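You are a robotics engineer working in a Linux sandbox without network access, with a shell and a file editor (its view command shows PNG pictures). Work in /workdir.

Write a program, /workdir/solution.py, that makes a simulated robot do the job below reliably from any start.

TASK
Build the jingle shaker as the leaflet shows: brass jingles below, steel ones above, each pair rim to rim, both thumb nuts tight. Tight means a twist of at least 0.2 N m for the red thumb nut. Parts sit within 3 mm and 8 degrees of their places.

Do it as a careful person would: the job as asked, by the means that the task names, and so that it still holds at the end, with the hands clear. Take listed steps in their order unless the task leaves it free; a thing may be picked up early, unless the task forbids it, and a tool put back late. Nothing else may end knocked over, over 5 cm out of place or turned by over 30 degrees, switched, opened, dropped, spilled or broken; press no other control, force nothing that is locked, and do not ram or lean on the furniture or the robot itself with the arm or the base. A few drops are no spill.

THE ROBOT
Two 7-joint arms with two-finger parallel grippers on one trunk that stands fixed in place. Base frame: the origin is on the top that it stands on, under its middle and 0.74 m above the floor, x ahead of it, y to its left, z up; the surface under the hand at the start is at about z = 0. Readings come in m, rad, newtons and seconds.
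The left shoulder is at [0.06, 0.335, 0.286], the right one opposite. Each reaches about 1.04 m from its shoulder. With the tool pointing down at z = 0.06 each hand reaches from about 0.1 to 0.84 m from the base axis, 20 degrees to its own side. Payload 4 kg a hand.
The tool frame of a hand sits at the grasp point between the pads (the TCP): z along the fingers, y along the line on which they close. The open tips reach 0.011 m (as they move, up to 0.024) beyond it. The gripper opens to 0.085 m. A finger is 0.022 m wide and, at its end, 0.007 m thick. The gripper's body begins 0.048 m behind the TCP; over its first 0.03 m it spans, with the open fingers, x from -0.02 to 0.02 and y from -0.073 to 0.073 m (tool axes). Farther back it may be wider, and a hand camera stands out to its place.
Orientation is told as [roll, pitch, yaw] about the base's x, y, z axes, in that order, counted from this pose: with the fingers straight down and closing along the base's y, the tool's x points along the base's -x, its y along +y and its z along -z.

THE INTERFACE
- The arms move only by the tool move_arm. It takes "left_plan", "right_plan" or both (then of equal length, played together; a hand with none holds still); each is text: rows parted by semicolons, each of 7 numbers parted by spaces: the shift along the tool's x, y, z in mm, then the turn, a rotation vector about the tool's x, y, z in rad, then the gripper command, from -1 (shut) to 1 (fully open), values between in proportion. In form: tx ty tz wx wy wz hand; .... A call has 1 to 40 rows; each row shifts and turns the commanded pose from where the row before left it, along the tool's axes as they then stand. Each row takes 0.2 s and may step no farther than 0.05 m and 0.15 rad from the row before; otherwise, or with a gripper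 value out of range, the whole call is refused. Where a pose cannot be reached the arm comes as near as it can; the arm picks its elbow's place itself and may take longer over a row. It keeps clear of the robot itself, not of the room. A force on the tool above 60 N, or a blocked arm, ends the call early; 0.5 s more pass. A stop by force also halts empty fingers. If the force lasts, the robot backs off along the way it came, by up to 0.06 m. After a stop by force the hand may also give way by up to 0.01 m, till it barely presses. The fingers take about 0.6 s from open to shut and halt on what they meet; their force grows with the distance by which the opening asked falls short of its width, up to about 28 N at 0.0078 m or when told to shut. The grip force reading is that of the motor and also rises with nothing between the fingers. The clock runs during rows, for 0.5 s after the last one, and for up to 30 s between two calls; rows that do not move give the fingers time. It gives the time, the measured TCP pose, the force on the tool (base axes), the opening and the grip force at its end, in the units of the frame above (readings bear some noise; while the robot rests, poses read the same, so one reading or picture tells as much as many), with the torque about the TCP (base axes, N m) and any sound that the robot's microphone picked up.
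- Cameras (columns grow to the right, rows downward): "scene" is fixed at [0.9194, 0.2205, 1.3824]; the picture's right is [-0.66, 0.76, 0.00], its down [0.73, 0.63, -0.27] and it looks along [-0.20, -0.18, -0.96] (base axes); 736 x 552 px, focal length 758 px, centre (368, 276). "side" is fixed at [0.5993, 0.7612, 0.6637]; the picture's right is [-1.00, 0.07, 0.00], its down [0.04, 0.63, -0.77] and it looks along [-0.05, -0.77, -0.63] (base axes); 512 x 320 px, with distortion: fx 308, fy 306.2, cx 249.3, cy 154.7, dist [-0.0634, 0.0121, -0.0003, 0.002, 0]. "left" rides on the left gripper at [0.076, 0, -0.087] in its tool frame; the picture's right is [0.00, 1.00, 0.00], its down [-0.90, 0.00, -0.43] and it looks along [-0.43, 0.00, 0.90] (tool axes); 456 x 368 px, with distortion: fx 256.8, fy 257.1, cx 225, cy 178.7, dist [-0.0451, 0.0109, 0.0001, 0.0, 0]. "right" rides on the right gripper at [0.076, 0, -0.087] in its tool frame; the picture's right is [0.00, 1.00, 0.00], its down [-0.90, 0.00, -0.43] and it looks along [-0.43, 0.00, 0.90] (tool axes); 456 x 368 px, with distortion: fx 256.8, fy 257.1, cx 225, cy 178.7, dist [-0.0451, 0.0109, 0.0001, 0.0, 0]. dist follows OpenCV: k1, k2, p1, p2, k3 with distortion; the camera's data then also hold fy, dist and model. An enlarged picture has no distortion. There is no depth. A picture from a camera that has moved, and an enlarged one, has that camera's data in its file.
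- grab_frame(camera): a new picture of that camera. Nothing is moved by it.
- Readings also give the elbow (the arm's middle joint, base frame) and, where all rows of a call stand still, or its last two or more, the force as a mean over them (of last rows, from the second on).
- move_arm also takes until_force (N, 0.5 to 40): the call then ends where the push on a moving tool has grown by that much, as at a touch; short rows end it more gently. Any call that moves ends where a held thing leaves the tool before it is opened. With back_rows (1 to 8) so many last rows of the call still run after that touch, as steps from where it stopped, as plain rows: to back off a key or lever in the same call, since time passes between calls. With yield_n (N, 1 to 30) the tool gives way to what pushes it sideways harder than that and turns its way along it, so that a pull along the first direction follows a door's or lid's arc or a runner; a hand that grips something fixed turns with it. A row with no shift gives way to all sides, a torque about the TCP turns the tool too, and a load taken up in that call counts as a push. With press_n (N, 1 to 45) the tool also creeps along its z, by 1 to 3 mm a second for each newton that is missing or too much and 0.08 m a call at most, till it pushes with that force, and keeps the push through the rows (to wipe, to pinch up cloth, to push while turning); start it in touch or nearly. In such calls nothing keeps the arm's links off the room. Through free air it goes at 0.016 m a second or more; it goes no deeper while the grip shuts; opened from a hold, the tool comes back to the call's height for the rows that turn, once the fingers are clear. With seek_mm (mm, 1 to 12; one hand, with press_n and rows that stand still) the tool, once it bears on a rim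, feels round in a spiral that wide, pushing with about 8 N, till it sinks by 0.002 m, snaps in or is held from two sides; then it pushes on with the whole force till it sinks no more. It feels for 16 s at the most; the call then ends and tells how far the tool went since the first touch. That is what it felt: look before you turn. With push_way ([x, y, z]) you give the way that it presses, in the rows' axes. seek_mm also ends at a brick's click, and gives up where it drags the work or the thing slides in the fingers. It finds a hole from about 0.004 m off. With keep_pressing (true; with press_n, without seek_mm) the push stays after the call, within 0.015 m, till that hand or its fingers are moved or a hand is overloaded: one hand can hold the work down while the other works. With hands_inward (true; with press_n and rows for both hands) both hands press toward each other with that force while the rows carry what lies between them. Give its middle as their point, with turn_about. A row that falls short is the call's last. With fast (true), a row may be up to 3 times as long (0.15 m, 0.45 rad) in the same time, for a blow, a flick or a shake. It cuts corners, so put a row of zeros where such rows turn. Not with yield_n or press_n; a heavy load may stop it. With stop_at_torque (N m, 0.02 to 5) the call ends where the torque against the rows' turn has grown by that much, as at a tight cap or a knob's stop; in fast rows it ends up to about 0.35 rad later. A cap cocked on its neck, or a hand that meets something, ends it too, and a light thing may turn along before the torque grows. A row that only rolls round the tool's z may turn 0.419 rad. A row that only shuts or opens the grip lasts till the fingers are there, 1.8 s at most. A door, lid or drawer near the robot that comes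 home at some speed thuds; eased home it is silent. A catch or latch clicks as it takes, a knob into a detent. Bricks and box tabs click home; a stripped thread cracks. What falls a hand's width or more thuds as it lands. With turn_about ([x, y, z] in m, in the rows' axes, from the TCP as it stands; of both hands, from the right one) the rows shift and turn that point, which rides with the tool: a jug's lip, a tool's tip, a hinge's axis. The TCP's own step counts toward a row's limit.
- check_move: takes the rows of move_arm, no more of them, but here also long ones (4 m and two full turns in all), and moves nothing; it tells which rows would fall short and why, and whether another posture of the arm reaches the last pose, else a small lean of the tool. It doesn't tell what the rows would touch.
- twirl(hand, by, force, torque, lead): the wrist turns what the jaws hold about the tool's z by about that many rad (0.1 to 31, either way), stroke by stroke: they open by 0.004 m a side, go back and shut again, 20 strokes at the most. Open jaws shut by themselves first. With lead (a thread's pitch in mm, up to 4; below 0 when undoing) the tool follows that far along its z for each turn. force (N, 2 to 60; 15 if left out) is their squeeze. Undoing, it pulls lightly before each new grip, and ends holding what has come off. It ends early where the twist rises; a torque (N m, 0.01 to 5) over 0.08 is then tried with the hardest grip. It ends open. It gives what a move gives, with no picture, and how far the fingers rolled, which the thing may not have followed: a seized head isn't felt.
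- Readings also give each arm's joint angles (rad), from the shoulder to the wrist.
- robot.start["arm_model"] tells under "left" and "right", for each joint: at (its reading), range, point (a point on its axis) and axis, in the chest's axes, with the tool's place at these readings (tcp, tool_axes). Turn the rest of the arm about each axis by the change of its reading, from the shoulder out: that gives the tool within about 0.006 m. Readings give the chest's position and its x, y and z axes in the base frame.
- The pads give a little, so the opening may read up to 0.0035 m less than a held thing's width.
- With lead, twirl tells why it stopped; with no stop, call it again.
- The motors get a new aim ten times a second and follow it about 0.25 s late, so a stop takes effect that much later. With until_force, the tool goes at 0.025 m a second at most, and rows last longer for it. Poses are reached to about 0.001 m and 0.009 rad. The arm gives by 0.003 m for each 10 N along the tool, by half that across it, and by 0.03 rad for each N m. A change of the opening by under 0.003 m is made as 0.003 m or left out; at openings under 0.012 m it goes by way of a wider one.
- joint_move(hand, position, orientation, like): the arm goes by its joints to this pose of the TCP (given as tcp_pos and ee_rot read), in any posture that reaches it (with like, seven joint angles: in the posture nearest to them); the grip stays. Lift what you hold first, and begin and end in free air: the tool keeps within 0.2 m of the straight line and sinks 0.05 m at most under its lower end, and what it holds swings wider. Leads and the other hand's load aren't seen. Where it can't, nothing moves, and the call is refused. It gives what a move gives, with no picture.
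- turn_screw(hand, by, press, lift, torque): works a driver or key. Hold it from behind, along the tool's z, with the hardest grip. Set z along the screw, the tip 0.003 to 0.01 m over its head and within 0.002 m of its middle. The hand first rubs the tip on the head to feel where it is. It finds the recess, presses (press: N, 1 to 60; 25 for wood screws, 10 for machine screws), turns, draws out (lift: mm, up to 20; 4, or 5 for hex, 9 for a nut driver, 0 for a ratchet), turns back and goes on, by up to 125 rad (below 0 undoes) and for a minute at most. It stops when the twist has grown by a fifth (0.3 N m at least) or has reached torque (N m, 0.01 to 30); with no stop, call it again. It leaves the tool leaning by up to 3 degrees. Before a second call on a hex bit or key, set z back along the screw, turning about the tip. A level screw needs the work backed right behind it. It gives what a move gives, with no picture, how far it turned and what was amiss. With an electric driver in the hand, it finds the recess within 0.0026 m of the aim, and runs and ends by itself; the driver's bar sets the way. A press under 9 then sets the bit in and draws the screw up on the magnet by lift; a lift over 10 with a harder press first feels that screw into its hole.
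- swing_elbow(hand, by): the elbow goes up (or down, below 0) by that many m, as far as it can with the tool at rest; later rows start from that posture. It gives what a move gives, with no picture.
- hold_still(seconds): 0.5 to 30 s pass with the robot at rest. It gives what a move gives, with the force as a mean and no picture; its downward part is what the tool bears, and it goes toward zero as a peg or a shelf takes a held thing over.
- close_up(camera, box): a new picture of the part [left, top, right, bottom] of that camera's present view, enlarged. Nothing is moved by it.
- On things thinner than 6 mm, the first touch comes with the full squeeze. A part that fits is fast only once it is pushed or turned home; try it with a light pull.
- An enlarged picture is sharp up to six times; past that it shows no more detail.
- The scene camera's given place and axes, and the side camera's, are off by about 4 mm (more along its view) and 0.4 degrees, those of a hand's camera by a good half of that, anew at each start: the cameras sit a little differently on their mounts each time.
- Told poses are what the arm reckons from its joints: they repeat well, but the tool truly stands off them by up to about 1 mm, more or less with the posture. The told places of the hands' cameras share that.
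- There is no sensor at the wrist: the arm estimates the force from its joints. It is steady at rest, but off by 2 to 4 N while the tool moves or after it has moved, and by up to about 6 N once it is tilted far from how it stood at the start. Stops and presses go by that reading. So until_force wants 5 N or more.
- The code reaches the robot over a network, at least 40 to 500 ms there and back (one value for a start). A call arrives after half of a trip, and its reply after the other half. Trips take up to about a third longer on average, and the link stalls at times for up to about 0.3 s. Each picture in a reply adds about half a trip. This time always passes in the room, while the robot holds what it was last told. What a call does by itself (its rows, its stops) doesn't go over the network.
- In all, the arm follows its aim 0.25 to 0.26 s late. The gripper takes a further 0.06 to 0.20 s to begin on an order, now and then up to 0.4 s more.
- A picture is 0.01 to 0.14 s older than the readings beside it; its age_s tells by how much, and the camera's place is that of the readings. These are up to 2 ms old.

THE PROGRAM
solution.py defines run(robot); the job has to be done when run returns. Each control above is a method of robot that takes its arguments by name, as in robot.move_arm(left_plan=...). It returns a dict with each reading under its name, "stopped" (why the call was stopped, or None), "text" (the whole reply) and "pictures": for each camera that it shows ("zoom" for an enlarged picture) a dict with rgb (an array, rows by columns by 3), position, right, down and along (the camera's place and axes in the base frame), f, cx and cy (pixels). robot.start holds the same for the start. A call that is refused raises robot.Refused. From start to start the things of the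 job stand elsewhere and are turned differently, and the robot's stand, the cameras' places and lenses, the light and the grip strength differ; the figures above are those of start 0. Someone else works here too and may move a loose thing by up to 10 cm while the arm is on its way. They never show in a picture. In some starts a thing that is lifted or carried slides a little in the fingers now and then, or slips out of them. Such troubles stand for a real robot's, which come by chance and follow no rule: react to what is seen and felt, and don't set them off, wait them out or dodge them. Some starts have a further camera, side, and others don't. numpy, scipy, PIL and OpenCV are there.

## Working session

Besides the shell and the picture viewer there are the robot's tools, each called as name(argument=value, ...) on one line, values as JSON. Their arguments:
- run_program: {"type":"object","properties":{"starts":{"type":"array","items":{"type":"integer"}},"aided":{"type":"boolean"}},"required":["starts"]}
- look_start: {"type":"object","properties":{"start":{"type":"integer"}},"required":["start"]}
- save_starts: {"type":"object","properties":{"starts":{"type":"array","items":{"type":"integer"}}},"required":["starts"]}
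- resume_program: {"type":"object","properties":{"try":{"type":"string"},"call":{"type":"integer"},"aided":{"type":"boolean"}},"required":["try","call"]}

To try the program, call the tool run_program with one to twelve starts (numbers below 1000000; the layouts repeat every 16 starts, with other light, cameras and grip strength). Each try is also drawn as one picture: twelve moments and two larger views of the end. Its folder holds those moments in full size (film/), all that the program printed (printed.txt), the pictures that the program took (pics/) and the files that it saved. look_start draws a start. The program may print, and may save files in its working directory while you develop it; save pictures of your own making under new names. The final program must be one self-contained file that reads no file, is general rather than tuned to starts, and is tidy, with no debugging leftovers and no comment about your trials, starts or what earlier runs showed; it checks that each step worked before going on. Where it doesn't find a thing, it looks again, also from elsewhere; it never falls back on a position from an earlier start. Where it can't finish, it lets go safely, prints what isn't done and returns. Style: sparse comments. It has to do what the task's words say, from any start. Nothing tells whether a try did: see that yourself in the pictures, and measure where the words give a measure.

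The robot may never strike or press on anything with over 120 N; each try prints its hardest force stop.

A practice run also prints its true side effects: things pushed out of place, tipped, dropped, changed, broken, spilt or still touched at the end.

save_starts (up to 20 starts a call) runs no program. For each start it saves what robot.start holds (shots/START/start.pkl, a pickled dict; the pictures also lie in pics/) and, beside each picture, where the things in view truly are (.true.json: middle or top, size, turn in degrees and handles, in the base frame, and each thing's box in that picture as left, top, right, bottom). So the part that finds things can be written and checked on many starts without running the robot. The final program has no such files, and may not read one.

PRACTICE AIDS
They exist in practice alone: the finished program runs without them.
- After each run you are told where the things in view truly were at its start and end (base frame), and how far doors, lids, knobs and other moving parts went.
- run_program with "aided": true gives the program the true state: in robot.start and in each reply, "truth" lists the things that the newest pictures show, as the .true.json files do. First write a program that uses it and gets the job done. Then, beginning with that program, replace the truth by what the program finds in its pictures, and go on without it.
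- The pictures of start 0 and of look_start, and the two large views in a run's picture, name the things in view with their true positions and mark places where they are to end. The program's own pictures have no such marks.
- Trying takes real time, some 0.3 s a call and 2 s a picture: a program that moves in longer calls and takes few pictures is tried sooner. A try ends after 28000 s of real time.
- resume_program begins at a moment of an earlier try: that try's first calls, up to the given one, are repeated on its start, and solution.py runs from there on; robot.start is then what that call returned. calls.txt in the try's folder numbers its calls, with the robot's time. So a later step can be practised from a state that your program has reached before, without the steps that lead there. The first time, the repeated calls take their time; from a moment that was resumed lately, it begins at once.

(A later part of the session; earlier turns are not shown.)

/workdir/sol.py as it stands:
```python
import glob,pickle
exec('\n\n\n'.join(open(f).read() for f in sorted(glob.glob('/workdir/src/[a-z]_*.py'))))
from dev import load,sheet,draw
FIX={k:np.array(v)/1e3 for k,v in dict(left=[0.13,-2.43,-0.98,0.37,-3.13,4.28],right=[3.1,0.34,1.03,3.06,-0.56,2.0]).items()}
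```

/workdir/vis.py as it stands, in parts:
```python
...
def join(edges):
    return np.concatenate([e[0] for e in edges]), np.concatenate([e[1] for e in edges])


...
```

```bash
cd /workdir && cat src/f_survey.py src/e_locate.py; cat /tmp/exp.py; ls; ls tries | tail -20
```

```text
CELL = 0.0025
GRID = np.stack(np.meshgrid(np.arange(-0.1, 1.0, CELL), np.arange(-0.75, 0.75, CELL), indexing="ij"), -1)
LEAFLET = np.array([[-0.17 * t, y, z] for t in np.linspace(0, 1, 12) for y in np.linspace(-0.21, 0.21, 16)
                    for z in (0.27 * t, 0.0)])


def colour_maps(view):
    """Which pixels have which colour, after balancing on the green table."""
    rgb = cv2.GaussianBlur(view.rgb, (0, 0), 0.7)
    r, g, b = np.moveaxis(np.log(rgb + 4), -1, 0)
    table = (g - r > 0.08) & (g - r < 0.33) & (g - b > -0.1) & (g - b < 0.3) & (g > 4)
    if table.mean() > 0.03:
        cast = [np.median((g - r)[table]) - 0.2, 0.0, np.median((g - b)[table]) - 0.125]
        rgb = rgb * np.exp(np.array(cast) + np.log(140) - np.median(g[table])).astype(np.float32)
    h, s, v = cv2.split(cv2.cvtColor(rgb, cv2.COLOR_RGB2HSV))
    r, g, b = cv2.split(rgb)
    chroma = np.hypot(1.8 * (g - r), (r + g) / 2 - b) / (v + 10)
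    around = cv2.medianBlur(np.clip(v, 1, 255).astype(np.uint8), 51)
    dark = np.clip((0.9 - v / around) / 0.25, 0, 1) * np.clip((0.38 - chroma) / 0.12, 0, 1)
    return {"red": ((h < 14) | (h > 335)) & (s > 0.25) & (v > 40),
            "brass": (h > 36) & (h < 70) & (s > 0.56),
            "yellow": (h > 42) & (h < 70) & (s > 0.2),
            "green": ((g - r > 38) | (s > 0.33) & (v > 60)) & (h > 100) & (h < 165),
            "table": (h > 100) & (h < 190) & (s > 0.1) & (s < 0.36),
            "black": np.maximum(dark, (chroma < 0.16) & (g - r < 12) & (b > r - 6) & (v < 170)),
            "steel": (v >= 95) & ((s < 0.12) | (s < 0.3) & (h > 185) & (h < 300)),
            "white": (v > 120) & (s < 0.22) & ((h < 100) | (h > 190) | (s < 0.08))}


def stencil(reach, yaw):
    ticks = np.arange(-int(reach / CELL), int(reach / CELL) + 1) * CELL
    x, y = np.meshgrid(ticks, ticks, indexing="ij")
    return x * np.cos(yaw) + y * np.sin(yaw), y * np.cos(yaw) - x * np.sin(yaw)


def slab(x, y, x0, x1, half):
    return (x > x0) & (x < x1) & (np.abs(y) < half)


class Chart:
    """A view's colours laid out on the table, where templates are tried."""

    def __init__(self, view, z=0.02):
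        self.view, self.z = view, z
        self.uv = view.px(np.dstack([GRID, np.full(GRID.shape[:2], z)]))
        self.seen = view.shows(self.uv).astype(np.float32)
        self.maps = {name: view.sample(m.astype(np.float32), self.uv) for name, m in colour_maps(view).items()}

    def share(self, colour, region, seen):
        """For each cell, how much of the region round it has a colour; what isn't seen counts a little against."""
        kernel = region.astype(np.float32) / region.sum()
        return (cv2.filter2D(colour * seen, -1, kernel, borderType=cv2.BORDER_CONSTANT)
                / (0.15 + 0.85 * cv2.filter2D(seen, -1, kernel, borderType=cv2.BORDER_CONSTANT)))

    def seen_without(self, clouds):
        return self.view.without(clouds).shows(self.uv).astype(np.float32)

    def best_pose(self, score, yaws, allowed=1.0):
        top = (-1.0, None, None)
        for yaw in yaws:
            scores = score(yaw) * allowed
            cell = np.unravel_index(scores.argmax(), scores.shape)
            if scores[cell] > top[0]:
                top = float(scores[cell]), np.r_[GRID[cell], self.z], yaw
        return top

    def search(self, score, period, allowed):
        yaw = self.best_pose(score, np.arange(0, period, 0.12), allowed)[2]
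        return self.best_pose(score, yaw + np.arange(-3, 4) * 0.025, allowed)

    def leaflet(self, towards):
        """The score of the leaflet's lower edge, and points on the card and its foot."""
        white, table = self.maps["white"], self.maps["table"]

        def score(yaw):
            x, y = stencil(0.26, yaw)
            facing = (towards[:2] - GRID) @ heading(yaw)[:2] > 0.6 * np.linalg.norm(towards[:2] - GRID, axis=-1)
            return facing * (self.share(white - table, slab(x, y, -0.04, 0, 0.21), self.seen)
                             + self.share(table - white, slab(x, y, -0.04, 0.03, 0.24) & ~slab(x, y, -1, 0, 0.21),
                                          self.seen)) / 2
        value, p, yaw = self.search(score, 2 * np.pi, 1.0)
        return value, p * FLAT + LEAFLET @ turn(UP * yaw).T

    def frame(self, allowed):
        red, table = self.maps["red"], self.maps["table"]

        def score(yaw):
            x, y = stencil(0.23, yaw)
            return (self.share(red, slab(x, y, 0.13, 0.212, 0.012), self.seen)
                    - self.share(red, slab(x, y, 0.1, 0.23, 0.03) & ~slab(x, y, 0.125, 0.218, 0.018), self.seen)
                    + self.share(1 - table - red, slab(x, y, -0.123, 0.123, 0.021), self.seen)
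                    - self.share(1 - table, slab(x, y, -0.14, 0.22, 0.04) & ~slab(x, y, -0.128, 1, 0.027), self.seen) / 2) / 2
        value, p, yaw = self.search(score, 2 * np.pi, allowed)
        return Body("frame", p * FLAT, turn(UP * yaw)).placed(score=value)

    def rails(self, colour, allowed, clouds):
        paint, seen = self.maps[colour], self.seen_without(clouds)

        def score(yaw):
            x, y = stencil(0.145, yaw)
            return (self.share(paint, slab(x, y, -0.124, 0.124, 0.015), seen)
                    - self.share(paint, slab(x, y, -0.14, 0.14, 0.03) & ~slab(x, y, -0.13, 0.13, 0.02), seen))
        value, p, yaw = self.search(score, np.pi, allowed)
        return [Body("rail", p + 0.005 * UP, turn(UP * yaw), colour).placed(score=value)] if value > 0.4 else []

    def discs(self, colour, allowed, clouds):
        part = Body(COLOUR_KINDS[colour][0], 0 * UP, EYE3, colour)
        r, paint, seen = part.shape.half[0], self.maps[colour], self.seen_without(clouds)
        d = np.hypot(*stencil(0.04, 0))
        inner = self.share(paint * seen, d < r, np.ones_like(seen))
        scores = allowed * (inner - self.share(paint, (d > r + 0.008) & (d < r + 0.016), seen))
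        scores, found = cv2.GaussianBlur(scores.astype(np.float32), (0, 0), 1.0), []
        while scores.max() > 0.3 and len(found) < 10:
            cell = np.unravel_index(scores.argmax(), scores.shape)
            found.append(part.placed(np.r_[GRID[cell], self.z] - part.middle, score=float(scores[cell])))
            scores[np.linalg.norm(GRID - GRID[cell], axis=-1) < r + 0.01] = 0
        return found

    def table(self):
        """The cells within the hull of the table's green."""
        green = ndimage.binary_opening(self.maps["table"] * self.seen > 0.5, iterations=3)
        labels, count = ndimage.label(green)
        areas = np.bincount(labels.ravel())
        cells = np.argwhere(green & (areas[labels] > 0.1 * areas[1:].max())) if count else np.zeros((1, 2))
        return cv2.fillConvexPoly(np.zeros(green.shape, np.uint8), cv2.convexHull(cells[:, ::-1].astype(np.int32)), 1) > 0
COLOUR_KINDS = {"brass": ("cup", "dome"), "steel": ("cup", "dome"), "black": ("spacer",), "red": ("nut",),
                "yellow": ("rail",), "green": ("rail",)}
LEANING = [(0.25, 8), (0.5, 8), (0.8, 12), (1.15, 16)]
# Likely and less likely tilts of a resting part, each with the number of directions to try.
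TILTS = {"cup": ([(0.0, 1)], LEANING), "dome": ([(0.0, 1)], LEANING), "spacer": ([(0.0, 1), (np.pi / 2, 17)], LEANING),
         "nut": ([(0.0, 1), (np.pi, 1)], LEANING + [(np.pi / 2, 32), (2.3, 12), (2.8, 8)])}
ON_TABLE = dict(shift=[0.002, 0.002, 1e-6], spin=[1e-6, 1e-6, 0.01])


def best(bodies):
    return max(bodies, key=lambda body: body.score)


def guesses(view, rough, leaning):
    """Poses in which a part may rest on the line of sight to its rough place."""
    for kind in COLOUR_KINDS[rough.colour]:
        if kind == "rail":
            leans = [a * X for a in (-0.4, 0.4)] + [a * Y for a in np.arange(-4, 5) * 0.08] if leaning else [0 * X]
            turns = [rough.R @ turn(UP * a) @ turn(lean) for a in np.arange(-7, 8) * 0.012 for lean in leans]
        else:
            leans = [tilt * heading(2 * np.pi * k / n) for tilt, n in TILTS[kind][leaning] for k in range(n)]
            turns = [body.R for lean in leans for body in spins(Body(kind, 0 * UP, turn(lean)))]
        for R, floor in itertools.product(turns, (0.0, TRAY_TOP) + (() if kind in ("nut", "spacer") else (0.021,))):
            body = Body(kind, 0 * UP, R, rough.colour)
            body.perch = rough.perch
            height = rough.perch + floor + body.middle[2] - body.hull()[:, 2].min()
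            yield body.placed(view.slide(rough.middle, height) - body.middle)


def fit_part(views, part):
    spin = [0.1, 0.03, 0.02] if part.kind == "rail" else [0.08, 0.08, 0.2 * (part.kind == "nut")]
    return refine(views, part, 0.002, spin, part.R, (5.0, 3.0, 2.0, 1.5))


def locate(view, rough, span):
    """The pose of the part that shows near a rough place: likely tilts first, then others, then finer steps."""
    found = rough.placed(score=0.0)
    for leaning, step in ((False, 0.0), (True, 0.0), (True, 0.15), (True, 0.15), (True, 0.08)):
        if step:
            matches = [match(view, found.placed(R=found.R @ turn(step * heading(a))), 0.004) for a in range(6)]
        else:
            matches = sorted((match(view, body, span) for body in guesses(view, rough, leaning)), key=lambda m: -m.score)
        fits = [fit_part([view], body) for body in [m for m in matches if paint_of(view, m)][:6]]
        found = best([found] + [fit for fit in fits if paint_of(view, fit)])
        if found.score > 0.7:
            break
    return found


def paint_of(view, part):
    """The colour that a part shows, or None if it shows none that parts of its kind come in."""
    lo, hi = part.bounds()
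    uv = view.px(part.world(lattice(0.8 * lo + 0.2 * hi, 0.2 * lo + 0.8 * hi, (8, 8, 3))))
    if not view.shows(uv).any():
        return None
    r, g, b = np.log(view.sample(view.rgb, uv[view.shows(uv)]) + 4).T
    if part.kind == "nut":
        return "red" if np.mean((r - g > 0.25) & (g - b < 0.6 * (r - g))) > 0.6 else None
    if part.kind == "spacer":
        return "black" if np.mean((np.ptp([r, g, b], axis=0) < 0.65) & (g < np.log(155))) > 0.6 else None
    if part.kind == "rail":
        return "green" if np.median(g - r) > 0.15 else "yellow"
    if abs(unit(view.p - part.p) @ part.R[:, 2]) < 0.3:
        return None
    return "brass" if np.median(r - b) > 0.45 else "steel"


def spins(part):
    return [part.placed(R=part.R @ turn(UP * a)) for a in ((0, 0.21, 0.42) if part.kind == "nut" else (0,))]


def find_again(view, part, span):
    return best(fit_part([view], match(view, guess, span)) for guess in spins(part))


def find_held(view, part, R):
    """The pose of a part between the pads of a hand with axes R; it may have slid or swung there."""
    axes = np.column_stack([np.cross(R[:, 1], part.R[:, 2]), R[:, 1], part.R[:, 2]])
    spin = [0.03, 0.06, {"nut": 0.2, "rail": 0.01}.get(part.kind, 0.0)]

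    def fit(guess):
        return refine([view], guess, [0.002, 0.001, 0.002], spin, axes, (5.0, 3.0, 2.0, 1.5))

    found = best(fit(match(view, guess, 0.002, R)) for guess in spins(part))
    if found.score < 0.65:
        step = 0.04 if part.kind == "rail" else 0.15
        swung = (guess.placed(R=turn(a * step * R[:, 1]) @ guess.R) for guess in spins(part) for a in range(-5, 6))
        matches = sorted((match(view, guess, 0.012, R[:, [0, 2, 1]]) for guess in swung), key=lambda m: -m.score)
        found = best([found] + [fit(guess) for guess in matches[:4]])
    return found
_old_build=Job.build
def _pinches(self,seed):
    rng=np.random.default_rng(seed)
    self.persist(self.prepare)
    def lay():
        part=self.fetch(SEATS[3]); arm,hold,_=self.next_carry(part,self.goal(SEATS[3])); self.pick(arm,part,hold); self.put_down(arm); return arm
    arm=self.persist(lay); part=self.loose.pop(); home=part.p.copy()
    for n in range(100):
        pitch=rng.choice([0.0,0.1,0.2,0.35,0.55]); depth=rng.choice([-0.0004,0.001,0.003,0.006]); close=rng.choice([0.0433,0.0415,0.038])
        hold=holding(part.placed(np.r_[part.p[:2],0.0006],EYE3),pitch)
        try:
            arm.opening=0.056
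            _,p,R=self.grasp(arm,part.placed(np.r_[part.p[:2],0.0006],turn(UP*rng.uniform(0,1))),hold,steady=0.3)
            arm.go(p+0.02*UP,R,0.02,rest=1)
            part=find_again(arm.photo(part.middle,0.04),part.placed(np.r_[part.p[:2],0.001],EYE3),0.015)
            if part.score<0.5:
                print('LOST',part.score); self.rise(arm); self.survey(); self.loose=[b for b in self.loose if size((b.p-home)*FLAT)>0.1]; arm=self.persist(lay); part=self.loose.pop(); home=part.p.copy(); continue
            part=part.placed(np.r_[part.p[:2],0.0006],R@hold.R)
            p=hand_pose(part,hold)[0]
            arm.opening=0.0475
            arm.go(p+0.004*UP,R,0.005,rest=1)
            arm.go(p-0.003*UP,R,0.002,rest=1,touch=True)
            z0,f0=arm.p[2],arm.force[2]; off=(arm.p-p)@R; w0=arm.width
            arm.go(np.r_[p[:2],z0-depth],R,0.002,rest=1,touch=True)
            arm.jaws(close); w1,s1,f1=arm.width,arm.squeeze,arm.force[2]
            try: arm.go(p+0.012*UP,R,0.002,rest=1,touch=True)
            except Setback: pass
            ok=arm.squeeze>1.5 and arm.width>0.040
            print('PINCH',pitch,depth,close,int(ok),'dz %.1f f0 %.1f off %.1f %.1f w0 %.4f | %.4f %.1f %.1f | %.4f %.1f'%((z0-p[2])*1000,f0,off[0]*1000,off[1]*1000,w0,w1,s1,f1,arm.width,arm.squeeze))
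            if ok: arm.go(np.r_[home[:2]+(p-part.p)[:2],p[2]+0.002],R,0.004,touch=True); part=part.placed(np.r_[home[:2],0.0006])
            arm.jaws(0.056)
        except (Setback,self.robot.Refused) as e:
            print('Setback',e); arm.opening=0.056; arm.go(arm.aim_p+0.02*UP)
def _odd(self):
    self.persist(self.prepare)
    def lay():
        part=self.fetch(SEATS[18]); spot=self.free_spots(part)[0]
        ways=[]
        for a in np.arange(12)*np.pi/6:
            g=spot.placed(spot.p*FLAT+0.0135*UP,turn(-np.pi/2*heading(a))); ways.append((self.way(part,g,(0.7,-0.55,1.0)),g))
        (c,arm,hold),g=min(ways,key=lambda w:w[0][0]); print('NOTE lay',c)
        self.pick(arm,part,hold); self.put_down(arm,g); self.loose[-1].laid=False
    self.persist(lay,tries=2)
    todo={8,17}; old=Job.sight
    def sight(self,arm,seat):
        n=len(self.stack)
        if n in todo:
            todo.discard(n)
            g=self.goal(seat.placed(np.array([0.0,0.07 if n==8 else 0.035,0.125])*[1,np.sign(self.frame.R[1,1]),1],turn(UP*(1.0 if n==8 else 0.35))))
            _,p,R=self.berth(arm,g,arm.held); self.make_room(arm,p,R); self.travel(arm,p,R)
            print('NOTE DROP',g.p); self.lost=g; self.let_go(arm); raise Setback('dropped on purpose')
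        return old(self,arm,seat)
    Job.sight=sight; Job.prepare=lambda s:None; Job.tighten=lambda *a:None
    _old_build(self)
def _build(self):
    x=self.robot.start['left_tcp_pos'][:2]
    for k,v in enumerate([(0.4372,0.1421),(0.4895,0.2364),(0.4419,0.1277)]):
        if size(np.array(x)-v)<0.0006: return _pinches(self,k)
    if size(np.array(x)-(0.4281,0.1669))<0.0006: return _odd(self)
    _old_build(self)
Job.build=_build
build.py
c1.py
c2.py
dev.py
dry.py
ed.py
layouts.pkl
lib0.py
mem.sh
mont.py
ov.py
pics
rep.py
resume.py
runs
s.py
shots
sol.py
solution.py
src
src_v1
src_v2
src_v3
start0
t1.py
t2.py
t3.py
t4.py
vis.pyls: cannot access 'tries': No such file or directory
```

```bash
cd /workdir && cat rep.py ov.py dry.py build.py; D=$(ls -d */021_start0); grep -h PINCH $D/printed.txt | head -5
```

```text
import sys,glob,re
import numpy as np
for d in sorted(sum([glob.glob('/workdir/runs/%03d_*'%int(a)) for a in sys.argv[1:]],[])):
    L=open(d+'/printed.txt').read().splitlines(); print('=====',d.split('/')[-1],'|',L[-1][:100])
    seat=''; gaps=[]; low={}
    for i,l in enumerate(L):
        if l.startswith('==='): seat=l[4:28].split('[')[0]
        m=re.search(r'gap (-?\d+)',l)
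        if m and l.startswith('    '): gaps.append((int(m.group(1)),i+1))
        m=re.match(r'  FIT (\S+(?: pick)?) #\S+ (\S+) \S+ score (\S+)',l)
        if m and m.group(1)!='rival': low.setdefault(m.group(1),[]).append(float(m.group(3)))
        m=re.search(r'travel .* cost (\S+)',l)
        if re.search(r'Setback|NOT ON|STUCK|relay|leant|hardest|sound|Traceback|Error|survey True|NOTE',l) or (m and float(m.group(1))>5) or (l.startswith('    ') and re.search(r'gap -?\d+ \w',l)):
            if l.startswith('    '): l=l[:14]+l[l.index(' gap'):]
            print('%5d %-22s'%(i+1,seat),l.strip()[:170])
    print('  min gap',min(gaps),'lowest scores',{k:sorted(v)[:2] for k,v in low.items()})
# usage: python ov.py RUN "[n,...]" [cols] [scale] [raw]
import sys; sys.path.insert(0,'/workdir')
from sol import *
def getview(log,n):
    d=[d for d in log if d.get('n')==n and 'jpg' in d][0]
    v=View(dict(d,rgb=cv2.imdecode(d['jpg'],1)),d['mount']); v.d=d; v.n=n
    if 'tcp' in d:
        v=v.without([d['tcp']+lattice(lo-0.0004,hi+0.0004,(3,3,3))@d['R'].T for lo,hi in hand_boxes(d['w'])[:9]])
    return v
def getfits(log,n):
    out=[]
    for d in log:
        if d.get('n')==n and 'fit' in d:
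            b=Body(d['kind'],d['p'],d['R'],d['colour']); b.score=d['score']; b.stack=[Body(k,p) for k,p in d['stack']]; b.tag=d['fit']
            b.ref=Body(d['ref_kind'],d['ref_p'],d['ref_R'],d['colour']); b.ref.stack=b.stack; out.append(b)
    return out
def overlay(v,bodies,s=1):
    im=cv2.resize((v.rgb*(1-0.25*v.hidden[...,None])).astype(np.uint8),None,fx=s,fy=s,interpolation=cv2.INTER_CUBIC)
    for b in bodies:
        P=b.edges(v.p)[0]; im=draw(v,P[v.shows(v.px(P))],(0,255,255) if b.kind=='nut' else (255,0,255),im,s)
    return im
if __name__=='__main__':
    log=load(sys.argv[1]); ims=[];lab=[]
    for n in eval(sys.argv[2]):
        v=getview(log,n); f=getfits(log,n)
        ims.append(overlay(v,[] if 'raw' in sys.argv else f,456/v.w)); lab.append('#%d '%n+' '.join('%s %.2f'%(b.tag,b.score) for b in f))
    sheet(ims,cols=int(sys.argv[3]) if len(sys.argv)>3 else 4,labels=lab,scale=float(sys.argv[4]) if len(sys.argv)>4 else 1)
import sys,time,json; sys.path.insert(0,'/workdir')
from sol import *
class R:
    class Refused(Exception): pass
L=pickle.load(open('/workdir/layouts.pkl','rb'))
LY={0:((0.70,0.30),0.1),1:((0.69,0.30),0.0),2:((0.71,0.33),0.2),4:((0.72,0.28),0.1),8:((0.54,0.18),1.4),11:((0.63,0.09),1.5),14:((0.68,0.27),0.2)}
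NT={0:((0.35,0.21),0.55,3.2),2:((0.37,0.25),1.05,3.2),12:((0.36,0.27),1.05,3.2),6:((0.67,0.11),0.5,0)}
said=[]
LOG.say=lambda *a:said.append(a)
def setup(s):
    r=R(); r.start=pickle.load(open('shots/%d/start.pkl'%s,'rb')); J=Job(r); l=L[s]
    J.frame=Body('frame',*l['frame']); J.frame.stack=J.stack; J.leaflet=l['leaflet']; J.rests=l['rests']; J.bare=l['bare']; J.table=l['table']
    for a in J.arms:
        a.hazards=J.leaflet[J.leaflet[:,2]>0.1]; a.p,a.R=J.rest_pose(a); a.rebase(); a.elbow=a.posture(a.p,a.R)[1]; a.opening=a.width=0.05
    for t in json.load(open('shots/%d/pics/000_scene.true.json'%s))['things']:
        if 'jingle' in t['name'] and 'leaf' not in t['name']:
            k='dome' if t['tilt']>90 else 'cup'
            J.loose.append(Body(k,[*t['centre'][:2],0.02 if k=='dome' else 0.0273],EYE3,t['name'].split()[0]))
    for c,n in (('black',4),('red',2),('yellow',1),('green',1)):
        for k,cc,p,Rr,sc in [b for b in l['loose'] if b[1]==c and b[4]>0.6][:n]:
            b=Body(k,p,Rr,c); b.p[2]={'black':0.026,'red':0.015}.get(c,0.031)+(0.009 if c in('black','red') and abs(p[1]-0.24)<0.08 and p[0]<0.68 else 0)
            if c=='black' and s in LY and size(p[:2]-LY[s][0])<0.02:
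                ax=heading(LY[s][1]); b=Body(k,np.r_[p[:2],0.01]+0.013*ax,turn(np.pi/2*across(ax)),c)
            if c=='red' and s in NT and size(p[:2]-NT[s][0])<0.02:
                b=Body(k,np.r_[p[:2],0.019],turn(NT[s][1]*across(heading(NT[s][2]))),c)
            J.loose.append(b)
    for b in J.loose: b.score=1
    return J
if __name__=='__main__':
  for s in eval(sys.argv[1]):
    J=setup(s); t=time.time(); out=[]
    cal=[vantage(a,J.frame.world(0.05*UP),0.26,J.obstacles(a,neighbour=False),roll)[0] for a in J.arms for roll in (-1.4,0,1.4)]
    for seat in SEATS:
        c=[b for b in J.loose if (b.kind,b.colour)==(seat.kind,seat.colour)]
        if not c: out.append('-'); J.stack.append(seat); continue
        b=min(c,key=lambda b:size(b.p-J.frame.p)); txt=seat.kind[0]+':'
        vc=min(vantage(a,b.middle,0.3 if b.kind=='rail' else 0.21,J.obstacles(a,neighbour=False))[0] for a in J.arms)
        if vc>3: txt+='v%.0f '%vc
        for _ in range(4):
            said.clear()
            try: arm,hold,spot=J.next_carry(b,J.goal(seat))
            except Setback as e: txt+='FAIL(%.0f,%.0f)'%(said[0][1],said[1][1]); break
            J.loose.remove(b)
            if spot is None: txt+='%s%.1f'%(arm.name[0],said[0][1])+('p%.2f'%(np.pi-hold.tilt) if np.pi-hold.tilt>0.01 and hold.tilt>0.01 else ''); break
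            txt+='(%.0f)%s%.1fp%.2f>'%(said[0][1],arm.name[0],said[1][1],np.pi-hold.tilt); b=spot; b.laid=True; b.score=1; J.loose.append(b)
        out.append(txt); J.stack.append(seat)
    st=[]
    for nuts in ((J.stack[-1],[J.stack[-2]]),(J.stack[-2],[HANDLE,J.stack[-1]])):
        said.clear(); J.stances(*nuts); st.append(min(said[0][1]))
    print(s,'cal',np.round(cal,1),' '.join(out),st,'t%.0f'%(time.time()-t),flush=True)
import sys,glob,re
args=sys.argv[1:]
final='--final' in args
extra=[a for a in args if not a.startswith('--')]
files=sorted(glob.glob('/workdir/src/[a-y]_*.py'))
text='\n\n\n'.join(open(f).read().strip('\n') for f in files)+'\n'
if final:
    text=''.join(l for l in text.splitlines(True) if not l.rstrip().endswith('# dev'))
else:
    text+='\n\n'+open('/workdir/src/z_log.py').read()
    for e in extra: text+='\n\n'+open(e).read()
open('/workdir/solution.py','w').write(text)
compile(text,'solution.py','exec')
print(len(text.splitlines()),'lines')
PINCH 0.55 0.003 0.0415 1 dz -0.6 f0 3.5 off -0.0 0.4 w0 0.0479 | 0.0428 6.1 7.9 | 0.0423 5.4
PINCH 0.1 -0.0004 0.0433 0 dz -0.8 f0 7.2 off 0.2 0.3 w0 0.0479 | 0.0431 0.2 1.4 | 0.0428 0.0
PINCH 0.35 0.006 0.0415 0 dz -0.7 f0 5.8 off -0.5 0.5 w0 0.0484 | 0.0423 18.5 14.0 | 0.0417 0.1
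PINCH 0.35 0.003 0.0415 0 dz -0.5 f0 4.1 off -0.6 0.4 w0 0.0476 | 0.0428 2.1 6.5 | 0.0428 1.3
PINCH 0.1 0.006 0.038 0 dz -0.7 f0 5.0 off 0.3 0.5 w0 0.0476 | 0.0423 3.0 14.8 | 0.0384 0.1
```

```bash
cd /workdir && cat > /tmp/tab.py <<'E'
import numpy as np,collections
rows=[]
for s in (0,1,5):
    for l in open('runs/021_start%d/printed.txt'%s):
        if l.startswith('PINCH'):
            t=l.split(); rows.append((s,float(t[1]),float(t[2]),float(t[3]),int(t[4]),float(t[6]),float(t[-6]),float(t[-5]),float(t[-4]),float(t[-2]),float(t[-1])))
A=np.array(rows); print(len(A),[ (s,(A[:,0]==s).sum(),A[A[:,0]==s,4].mean().round(2)) for s in (0,1,5)])
for c in (0.0433,0.0415,0.038):
    print('close',c)
    for p in (0,.1,.2,.35,.55):
        print('  pitch %.2f'%p,' '.join('%9s'%('%d/%d'%(A[m,4].sum(),m.sum())) for d in (-.0004,.001,.003,.006) for m in [(A[:,1]==p)&(A[:,2]==d)&(A[:,3]==c)]))
np.set_printoptions(suppress=True,linewidth=200)
m=(A[:,1]>=0.35); B=A[m]; print(B[np.lexsort((B[:,0],B[:,2],B[:,3],B[:,1]))][:, :].round(4)[-75:])
E
python /tmp/tab.py; sed -n 822,835p runs/021_start0/printed.txt | cut -c1-260
```

```text
254 [(0, np.int64(82), np.float64(0.22)), (1, np.int64(89), np.float64(0.18)), (5, np.int64(83), np.float64(0.36))]
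close 0.0433
  pitch 0.00       0/6       1/3      1/11       1/3
  pitch 0.10       0/8       0/1       1/1       0/5
  pitch 0.20       0/7       0/8       3/7       1/3
  pitch 0.35       0/2       0/1       0/3       2/3
  pitch 0.55       0/7       1/3       0/1       1/3
close 0.0415
  pitch 0.00       0/1       0/0       0/2       0/4
  pitch 0.10       0/1       4/5       2/8       0/3
  pitch 0.20       2/4       2/3       1/2       1/3
  pitch 0.35       1/1       4/4       1/2       0/2
  pitch 0.55       1/5       1/2       3/5       2/5
close 0.038
  pitch 0.00       0/1       0/7       1/6       1/5
  pitch 0.10       0/5       0/1       2/4       2/7
  pitch 0.20       1/4       1/5       0/7       3/8
  pitch 0.35       1/2       4/8       1/5       3/7
  pitch 0.55       0/3       1/4      4/12       2/5
[[ 5.      0.35    0.006   0.038   1.      0.1     0.0424 16.9    13.1     0.042  17.3   ]
 [ 5.      0.35    0.006   0.038   1.      0.1     0.0424 17.2    12.      0.042  16.3   ]
 [ 1.      0.35   -0.0004  0.0415  1.      0.      0.0429  3.5     2.7     0.0429  3.3   ]
 [ 0.      0.35    0.001   0.0415  1.     -0.7     0.0428  6.      7.3     0.0428  5.5   ]
 [ 0.      0.35    0.001   0.0415  1.     -0.8     0.0428  2.8     8.3     0.0428  3.4   ]
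 [ 5.      0.35    0.001   0.0415  1.     -0.1     0.0424  7.7     3.9     0.0424  8.    ]
 [ 5.      0.35    0.001   0.0415  1.     -0.1     0.0424  8.      5.7     0.0424  7.3   ]
 [ 0.      0.35    0.003   0.0415  0.     -0.5     0.0428  2.1     6.5     0.0428  1.3   ]
 [ 5.      0.35    0.003   0.0415  1.      0.      0.0504  0.1     4.3     0.0428  1.7   ]
 [ 0.      0.35    0.006   0.0415  0.     -0.7     0.0423 18.5    14.      0.0417  0.1   ]
 [ 1.      0.35    0.006   0.0415  0.      0.3     0.0397  7.     15.2     0.0421  0.1   ]
 [ 0.      0.35   -0.0004  0.0433  0.     -0.5     0.0437  0.6     2.8     0.0431  0.1   ]
 [ 1.      0.35   -0.0004  0.0433  0.      0.3     0.0435  0.      2.1     0.0435  0.    ]
 [ 0.      0.35    0.001   0.0433  0.     -0.6     0.0428  0.      6.3     0.0431  0.1   ]
 [ 0.      0.35    0.003   0.0433  0.     -0.6     0.044   1.5    10.3     0.0431  0.1   ]
 [ 1.      0.35    0.003   0.0433  0.      0.2     0.0432  0.8     7.8     0.0429  0.    ]
 [ 5.      0.35    0.003   0.0433  0.      0.2     0.0436  0.9     5.9     0.0428  0.    ]
 [ 0.      0.35    0.006   0.0433  0.     -0.5     0.0428  8.1    17.      0.0437  0.    ]
 [ 5.      0.35    0.006   0.0433  1.      0.2     0.0428  4.6    11.2     0.0428  4.1   ]
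 [ 5.      0.35    0.006   0.0433  1.      0.1     0.0428  5.1    10.2     0.0428  4.2   ]
 [ 0.      0.55   -0.0004  0.038   0.     -0.5     0.0392  0.9     4.1     0.0389  0.2   ]
 [ 0.      0.55   -0.0004  0.038   0.     -0.6     0.0384  1.4     5.      0.0381  0.1   ]
 [ 5.      0.55   -0.0004  0.038   0.      0.3     0.0384  0.1     1.5     0.0384  0.1   ]
 [ 0.      0.55    0.001   0.038   0.     -0.5     0.0361  4.1     7.8     0.0384  0.1   ]
 [ 0.      0.55    0.001   0.038   1.     -0.5     0.0417 16.6     5.      0.0417 16.2   ]
 [ 0.      0.55    0.001   0.038   0.     -0.3     0.0389  0.6     8.3     0.0381  0.6   ]
 [ 0.      0.55    0.001   0.038   0.     -0.7     0.0356  4.1     8.8     0.0381  0.    ]
 [ 0.      0.55    0.003   0.038   0.     -0.5     0.0364  5.5    13.2     0.0384  0.    ]
 [ 0.      0.55    0.003   0.038   0.     -0.6     0.0367  5.6    11.7     0.0381  0.    ]
 [ 0.      0.55    0.003   0.038   1.     -0.6     0.0423 16.6    10.2     0.0423 16.7   ]
 [ 0.      0.55    0.003   0.038   0.     -0.6     0.0372  5.8    11.7     0.0384  0.1   ]
 [ 0.      0.55    0.003   0.038   0.     -0.2     0.0361  5.6    14.5     0.0381  0.    ]
 [ 0.      0.55    0.003   0.038   0.     -0.6     0.0364  6.7    13.5     0.0381  0.1   ]
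 [ 1.      0.55    0.003   0.038   0.      0.2     0.0343  1.9    10.9     0.0375  0.1   ]
 [ 1.      0.55    0.003   0.038   0.     -0.1     0.0343  2.6    11.7     0.0381  0.    ]
 [ 5.      0.55    0.003   0.038   1.      0.      0.0424 16.9     6.6     0.0424 16.8   ]
 [ 5.      0.55    0.003   0.038   0.      0.1     0.0364  4.5     9.6     0.0384  0.    ]
 [ 5.      0.55    0.003   0.038   1.     -0.1     0.0424 17.8     7.      0.042  16.6   ]
 [ 5.      0.55    0.003   0.038   1.      0.1     0.0424 17.6     7.3     0.042  16.6   ]
 [ 0.      0.55    0.006   0.038   1.     -0.4     0.0423 17.1    17.2     0.0423 16.7   ]
 [ 1.      0.55    0.006   0.038   1.      0.3     0.0424 19.9    14.3     0.0421 19.4   ]
 [ 1.      0.55    0.006   0.038   0.      0.5     0.0424 20.4    14.7     0.0381  0.    ]
 [ 1.      0.55    0.006   0.038   0.      0.5     0.0375  4.7    14.5     0.0392  0.1   ]
 [ 1.      0.55    0.006   0.038   0.     -0.1     0.0365  5.     14.9     0.0348  0.1   ]
 [ 1.      0.55   -0.0004  0.0415  1.      0.4     0.0429  3.      3.7     0.0429  3.    ]
 [ 1.      0.55   -0.0004  0.0415  0.      0.3     0.0421  0.3     3.      0.0421  0.1   ]
 [ 5.      0.55   -0.0004  0.0415  0.     -0.2     0.042   0.7     2.2     0.042   0.    ]
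 [ 5.      0.55   -0.0004  0.0415  0.      0.      0.0412  0.5     2.2     0.0412  0.1   ]
 [ 5.      0.55   -0.0004  0.0415  0.      0.1     0.042   0.5     0.4     0.042   0.1   ]
 [ 1.      0.55    0.001   0.0415  1.      0.5     0.0429  3.3     5.      0.0429  2.9   ]
 [ 5.      0.55    0.001   0.0415  0.     -0.1     0.042   1.6     3.7     0.0416  0.1   ]
 [ 0.      0.55    0.003   0.0415  1.     -0.6     0.0428  6.1     7.9     0.0423  5.4   ]
 [ 0.      0.55    0.003   0.0415  0.     -0.5     0.0375  5.1    13.2     0.0412  0.4   ]
 [ 1.      0.55    0.003   0.0415  1.      0.5     0.0432  4.6     8.      0.0432  4.7   ]
 [ 1.      0.55    0.003   0.0415  1.     -0.1     0.0429  5.1     7.3     0.0429  3.7   ]
 [ 1.      0.55    0.003   0.0415  0.      0.1     0.0381  2.2    10.      0.0416  0.1   ]
 [ 0.      0.55    0.006   0.0415  1.     -0.3     0.0428  6.2    14.5     0.0428  5.4   ]
 [ 0.      0.55    0.006   0.0415  0.     -0.2     0.0431  1.4    13.8     0.0417  0.1   ]
 [ 5.      0.55    0.006   0.0415  0.      0.1     0.0428 16.4    10.8     0.0416  0.1   ]
 [ 5.      0.55    0.006   0.0415  1.      0.      0.0428  2.7    12.7     0.0428  2.6   ]
 [ 5.      0.55    0.006   0.0415  0.     -0.1     0.052   5.4    10.      0.0516  0.2   ]
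 [ 0.      0.55   -0.0004  0.0433  0.     -0.2     0.0428  0.2    -0.1     0.0428  0.    ]
 [ 0.      0.55   -0.0004  0.0433  0.     -0.5     0.0431  0.1     0.3     0.0431  0.    ]
 [ 0.      0.55   -0.0004  0.0433  0.     -0.7     0.0431  0.8     2.6     0.0431  0.    ]
 [ 0.      0.55   -0.0004  0.0433  0.     -0.4     0.0431  0.      1.2     0.0431  0.    ]
 [ 1.      0.55   -0.0004  0.0433  0.      0.1     0.044   0.6     3.6     0.0435  0.    ]
 [ 5.      0.55   -0.0004  0.0433  0.      0.      0.0432  1.1     0.7     0.0428  0.1   ]
 [ 5.      0.55   -0.0004  0.0433  0.      0.      0.0439  0.3    -1.8     0.0436  0.    ]
 [ 1.      0.55    0.001   0.0433  0.      0.3     0.0432  1.4     5.      0.0429  0.    ]
 [ 5.      0.55    0.001   0.0433  1.      0.      0.0428  5.7     3.5     0.0428  5.3   ]
 [ 5.      0.55    0.001   0.0433  0.      0.      0.0436  0.5     4.3     0.0436  0.    ]
 [ 5.      0.55    0.003   0.0433  0.      0.      0.0436  1.6     6.3     0.0432  0.1   ]
 [ 0.      0.55    0.006   0.0433  0.     -0.7     0.0431  1.2    15.6     0.0423  0.    ]
 [ 5.      0.55    0.006   0.0433  0.      0.      0.0432  4.8    12.6     0.0436  0.1   ]
 [ 5.      0.55    0.006   0.0433  1.     -0.1     0.0428  5.     12.2     0.0428  4.3   ]]
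    r 1206.8 [ 0.4461 -0.0975  0.0208] e [-0.2  1.   2.9] [ 2  3 -1] F [0.  1.  7.8] Tz -0.12 w 0.0479 1.2 q [ 0.7  0.7  0.2  1.8 -0.2  0.6 -0.3] ed 33 gap 101  
    r 1208.3 [ 0.447  -0.0979  0.0216] e [0.7 0.6 3.7] [ 2  0 -1] F [1.9 1.3 8.1] Tz -0.15 w 0.0423 3.7 q [ 0.7  0.7  0.2  1.8 -0.2  0.6 -0.3] ed 34 gap 101  
    r 1210.7 [ 0.4463 -0.0986  0.0333] e [-0.  -0.1 -0.3] [ 2  2 -1] F [ 2.6 -2.  -1.2] Tz -0.15 w 0.0445 0.0 q [ 0.7  0.7  0.2  1.8 -0.2  0.6 -0.3] ed 34 gap 103  
PINCH 0.0 0.003 0.0433 0 dz -0.7 f0 5.0 off -0.2 -1.0 w0 0.0476 | 0.0423 3.7 8.1 | 0.0445 0.0
    r 1212.4 [ 0.4463 -0.0986  0.0332] e [-0.  -0.1 -0.4] [ 2  2 -1] F [ 2.6 -2.2 -1.3] Tz -0.15 w 0.0563 0.1 q [ 0.7  0.7  0.2  1.8 -0.2  0.6 -0.3] ed 34 gap 103  
    r 1213.5 [ 0.4461 -0.0979  0.0431] e [-0.2  0.6 -0.1] [2 2 1] F [ 1.7 -0.4 -1. ] Tz -0.1 w 0.0563 0.1 q [ 0.7  0.7  0.2  1.8 -0.3  0.6 -0.4] ed 37 gap 105  
    r 1215.5 [ 0.4462 -0.0985  0.0259] e [-0.2 -0.2  0.3] [2 2 1] F [2.4 1.5 0.2] Tz 0.03 w 0.0473 0.0 q [ 0.7  0.7  0.2  1.8 -0.3  0.6 -0.4] ed 37 gap 102  
    r 1217.2 [ 0.4465 -0.0982  0.0207] e [0.1 0.1 2.1] [0 2 1] F [1.5 0.9 5.3] Tz 0.02 w 0.0476 1.3 q [ 0.7  0.7  0.2  1.8 -0.3  0.6 -0.4] ed 37 gap 100  
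    r 1218.4 [ 0.4465 -0.0979  0.0205] e [0.1 0.4 5.8] [-2  0  1] F [-0.5 -0.3 13.8] Tz 0.02 w 0.0484 2.3 q [ 0.7  0.7  0.2  1.8 -0.3  0.6 -0.4] ed 37 gap 100  
    r 1219.5 [ 0.4467 -0.0973  0.0229] e [0.3 1.  8.2] [0 2 1] F [1.3 1.8 2.3] Tz -0.02 w 0.0403 0.1 q [ 0.7  0.7  0.2  1.8 -0.3  0.6 -0.4] ed 37 gap 101 stopped in row 1 (right hand): the force on the tool passed its limit at 60 N (the reading 
    r 1221.6 [ 0.4469 -0.0986  0.0333] e [ 0.5 -0.3 -0.3] [-2  0  1] F [ 1.5 -0.9 -4. ] Tz -0.23 w 0.0403 0.0 q [ 0.7  0.7  0.2  1.8 -0.3  0.6 -0.4] ed 38 gap 103  
PINCH 0.0 0.006 0.0415 0 dz -0.9 f0 5.3 off 0.1 -0.1 w0 0.0476 | 0.0403 0.1 2.3 | 0.0403 0.0
    r 1223.0 [ 0.4469 -0.0986  0.0332] e [ 0.5 -0.3 -0.4] [-2  0  1] F [ 1.5 -0.8 -4.1] Tz -0.22 w 0.0563 0.1 q [ 0.7  0.7  0.2  1.8 -0.3  0.6 -0.4] ed 37 gap 103  
    r 1224.5 [ 0.4528 -0.1004  0.0445] e [ 0.5 -0.6 -0.5] [ 5 -5  5] F [ 1.3  0.6 -0.1] Tz -0.22 w 0.0563 0.0 q [ 0.9  0.7  0.4  2.  -0.3  0.4 -0.6] ed 70 gap 106  
```

```bash
cd /workdir && sed -n 580,626p runs/021_start10/printed.txt | cut -c1-250; grep -n "start10" -r --include=printed.txt -l runs | head; ls -d runs/*start10 runs/*start26
```

```text
    r 824.8 [0.3785 0.0028 0.0919] e [-0.3  0.1 -0.1] [ 0 -2  5] F [-0.3  1.9 -1.1] Tz -0.01 w 0.0197 34.0 q [ 0.6  0.6 -0.3  1.9  0.2  0.5  0.1] ed 55 gap 69  
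    r 826.6 [0.3789 0.0028 0.092 ] e [0.1 0.1 0. ] [ 0 -2 -2] F [ 0.3  0.8 -1.5] Tz 0.03 w 0.0287 0.1 q [ 0.6  0.6 -0.3  1.9  0.2  0.5  0.1] ed 54 gap 69  
    r 828.4 [0.3784 0.0024 0.1431] e [-0.4 -0.3  1. ] [ 0 -2 -2] F [-1.6  2.8 -2.2] Tz -0.1 w 0.0287 0.0 q [ 0.5  0.5 -0.4  1.9  0.2  0.7  0.1] ed 54 gap 72  
  FIT seat #144 spacer black score 0.85 [380.5   5.8  79.3] d [ 0.5  0.4 -0.7] tilt 0.2 
=== SEAT 17 green rail [0.   0.   0.09] t 828.4
  travel right [ 0.47 -0.42  0.39] cost 0.0 1
    r 832.9 [ 0.4702 -0.4203  0.3908] e [ 0.2 -0.3  0.8] [-2  2 -1] F [ 0.3  0.2 -0.4] Tz 0.04 w 0.0287 0.1 q [-0.2  0.3  0.1  1.3 -0.   1.6  0. ] ed 2 gap 79  
  travel left [0.2428 0.2607 0.1894] cost 0.3 1
    l 835.7 [0.2422 0.2602 0.19  ] e [-0.6 -0.5  0.6] [ 2 -2  3] F [ 0.1 -0.6  1.2] Tz 0.02 w 0.056 0.2 q [ 0.3  0.1 -0.1  2.3  0.   1.   0. ] ed 4 gap 413  
    l 837.0 [0.2426 0.2603 0.1899] e [-0.2 -0.4  0.5] [ 2 -2  5] F [-0.3 -1.1  1.4] Tz 0.01 w 0.056 0.0 q [ 0.3  0.1 -0.1  2.3  0.   1.   0. ] ed 4 gap 413  
  FIT inspect #145 rail green score 0.87 [162.1 291.9  30.4] d [ 2.1 -3.1  5.4] tilt 0.8 yaw 48.13
way 3.2576 right [-0.03    0.      0.0137] 0.0
  travel left [0.36 0.62 0.4 ] cost 0.9 6
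    l 842.0 [0.3591 0.6202 0.4006] e [-0.9  0.2  0.6] [0 3 3] F [-0.8 -1.3  2.2] Tz -0.11 w 0.056 0.1 q [-0.4  0.3  0.6  1.3 -0.1  1.6  0.2] ed 42 gap 415  
  travel right [0.1822 0.3141 0.0841] cost 116.0 6
    r 846.9 [0.1857 0.3043 0.1439] e [ 3.5 -9.8  3.1] [  0  -1 -14] F [-0.1  1.   0.1] Tz -0.07 w 0.0455 0.2 q [ 1.2  1.  -0.4  0.9  0.3  1.3 -0.7] ed 58 gap 36  
Setback: the right arm did not get where it was sent
  travel left [0.47 0.42 0.39] cost 0.0 1
    l 853.3 [0.4704 0.4198 0.3903] e [ 0.4 -0.2  0.3] [ 4  4 -1] F [-1.5  0.3  1.9] Tz -0.06 w 0.056 0.0 q [-0.4  0.3 -0.2  1.3  0.1  1.6 -0. ] ed 20 gap 415  
  travel right [ 0.47 -0.42  0.39] cost 0.1 1
    r 858.4 [ 0.4704 -0.4204  0.3907] e [ 0.4 -0.4  0.7] [ 2 -2 -1] F [0.3 1.1 0.4] Tz -0.09 w 0.0455 0.0 q [-0.2  0.3  0.1  1.3 -0.   1.6  0. ] ed 4 gap 79  
survey False (0.9627894163131714, array([0.4725, 0.0625, 0.    ]), -2.5631853071795865) True
loose green 0.87 (0.162 0.292); red 0.87 (0.155 0.067); red 0.81 (0.255 0.172);
  travel left [0.2448 0.2576 0.1947] cost 0.3 1
    l 870.9 [0.2441 0.2574 0.1949] e [-0.7 -0.2  0.2] [ 2  0 -2] F [-0.9  0.7  1.2] Tz -0.06 w 0.056 0.1 q [-0.1  0.1 -0.5  2.2  0.   1.1 -0. ] ed 15 gap 414  
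    l 872.2 [0.2448 0.2574 0.1951] e [-0.  -0.2  0.4] [ 2  0 -2] F [-1.   0.8  1.2] Tz -0.05 w 0.056 0.1 q [-0.1  0.1 -0.5  2.2  0.   1.1 -0. ] ed 15 gap 414  
  FIT inspect #147 rail green score 0.87 [161.8 292.   30.4] d [-0.3  0.1  0. ] tilt 0.8 yaw 48.08
way 3.6529 right [-0.03    0.      0.0137] 0.0
  travel left [0.36 0.62 0.4 ] cost 0.9 6
    l 877.2 [0.3601 0.6197 0.4009] e [ 0.1 -0.3  0.9] [0 0 3] F [-1.7 -0.6 -0.7] Tz -0.18 w 0.056 0.0 q [-0.7  0.2  0.1  1.3 -0.   1.6  0. ] ed 7 gap 416  
  travel right [0.182  0.3141 0.0842] cost 44.2 6
    r 882.3 [0.1818 0.3143 0.1384] e [-0.2  0.2 -0.5] [-6  3  2] F [ 0.8  1.1 -0.4] Tz -0.01 w 0.0455 0.0 q [ 1.2  1.  -0.4  0.8  0.3  1.4 -0.7] ed 55 gap 31  
    r 885.7 [0.1828 0.3137 0.0831] e [ 0.8 -0.4 -1.1] [-2  2  1] F [0.8 1.  0.3] Tz -0.04 w 0.0455 0.1 q [ 1.2  1.1 -0.4  0.9  0.4  1.2 -0.7] ed 63 gap 26  
    r 887.0 [0.1824 0.3138 0.0836] e [ 0.4 -0.3 -0.6] [0 1 3] F [1.2 2.  0.1] Tz -0.06 w 0.0455 0.0 q [ 1.2  1.1 -0.4  0.9  0.4  1.2 -0.7] ed 63 gap 26  
  FIT before pick #148 rail green score 0.87 [160.9 291.1  31. ] d [-0.9 -0.9  0.7] tilt 0.7 yaw 49.03
    r 889.0 [0.18   0.3139 0.0747] e [-0.6  0.1 -0. ] [0 0 0] F [ 1.3  1.7 -0.4] Tz 0.05 w 0.0455 0.0 q [ 1.2  1.1 -0.4  0.9  0.4  1.2 -0.7] ed 63 gap 24  
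    r 891.3 [0.1803 0.3138 0.044 ] e [-0.3  0.  -0.7] [-2  1  0] F [ 2.4  0.5 -2. ] Tz 0.14 w 0.0455 0.0 q [ 1.2  1.1 -0.4  0.9  0.4  1.2 -0.7] ed 63 gap 21  
    r 893.2 [0.1803 0.3139 0.0444] e [-0.3  0.1 -0.3] [0 0 0] F [ 1.2  0.  -1.2] Tz 0.14 w 0.0319 33.3 q [ 1.2  1.1 -0.4  0.9  0.4  1.2 -0.7] ed 63 gap 21  
    r 894.9 [0.1802 0.3137 0.0652] e [-0.4 -0.1  0.5] [1 2 0] F [ 0.8  1.2 -1.4] Tz 0.0 w 0.0319 33.7 q [ 1.2  1.1 -0.4  0.9  0.4  1.2 -0.7] ed 61 gap 24  
  travel left [0.47 0.42 0.39] cost 0.0 1
    l 897.4 [0.4701 0.4193 0.3896] e [ 0.1 -0.7 -0.4] [2 2 0] F [-1.9 -2.   1.4] Tz -0.24 w 0.056 0.1 q [-0.3  0.3 -0.2  1.3  0.   1.6 -0. ] ed 14 gap 415  
  travel right [0.553  0.0667 0.1757] cost 28.9 6
    r 898.9 [0.1799 0.3135 0.1114] e [-373.1  246.8  -64.3] [ -1   2 267] F [-0.1  0.4 -0.7] Tz -0.04 w 0.0319 33.4 q [ 1.2  1.  -0.4  0.9  0.4  1.3 -0.7] ed 59 gap 28  
Setback: the right arm did not get where it was sent
    r 902.9 [0.18   0.3136 0.1118] e [  0.1   0.1 -29.1] [ 2 -1  0] F [ 0.4 -0.1 -0.1] Tz -0.04 w 0.0319 33.3 q [ 1.2  1.  -0.4  0.9  0.4  1.3 -0.7] ed 59 gap 29  
Setback: the right arm did not get where it was sent
    r 906.8 [0.18   0.3136 0.1118] e [  0.    0.  -28.9] [0 0 0] F [ 0.4  0.  -0.1] Tz -0.05 w 0.0319 33.3 q [ 1.2  1.  -0.4  0.9  0.4  1.3 -0.7] ed 59 gap 29  
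runs/015_start26
runs/021_start10
```

```bash
cd /workdir && ls runs/021_start10 runs/021_start10/film; tail -25 runs/021_start10/calls.txt | cut -c1-300
```

```text
runs/021_start10:
calls.txt
film
film.png
log.pkl
pics
printed.txt
solution.py
state_00_77.pkl
state_01_126.pkl
state_02_174.pkl
state_03_223.pkl
state_04_268.pkl
state_05_311.pkl
state_06_353.pkl
state_07_397.pkl
state_08_438.pkl
state_09_492.pkl
state_10_533.pkl
state_11_576.pkl
state_12_620.pkl
state_13_659.pkl
state_14_698.pkl
state_15_738.pkl
state_16_780.pkl
state_17_828.pkl

runs/021_start10/film:
00_0s.png
01_43s.png
02_78s.png
03_116s.png
04_166s.png
05_234s.png
06_324s.png
07_447s.png
08_612s.png
09_715s.png
10_837s.png
11_930s.png
503 898.9 s move_arm
504 900.4 s hold_still
505 901.8 s hold_still
506 902.9 s move_arm
507 904.3 s hold_still
508 905.8 s hold_still
509 906.8 s move_arm
510 908.2 s hold_still
511 909.6 s hold_still
512 910.7 s move_arm
513 912.1 s hold_still
514 913.5 s hold_still
515 914.6 s move_arm
516 916.0 s hold_still
517 917.4 s hold_still
518 918.5 s move_arm
519 919.9 s hold_still
520 921.3 s hold_still
521 922.4 s move_arm
522 923.8 s hold_still
523 925.2 s hold_still
524 926.2 s move_arm
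525 927.8 s hold_still
526 929.2 s hold_still
527 930.3 s move_arm
```

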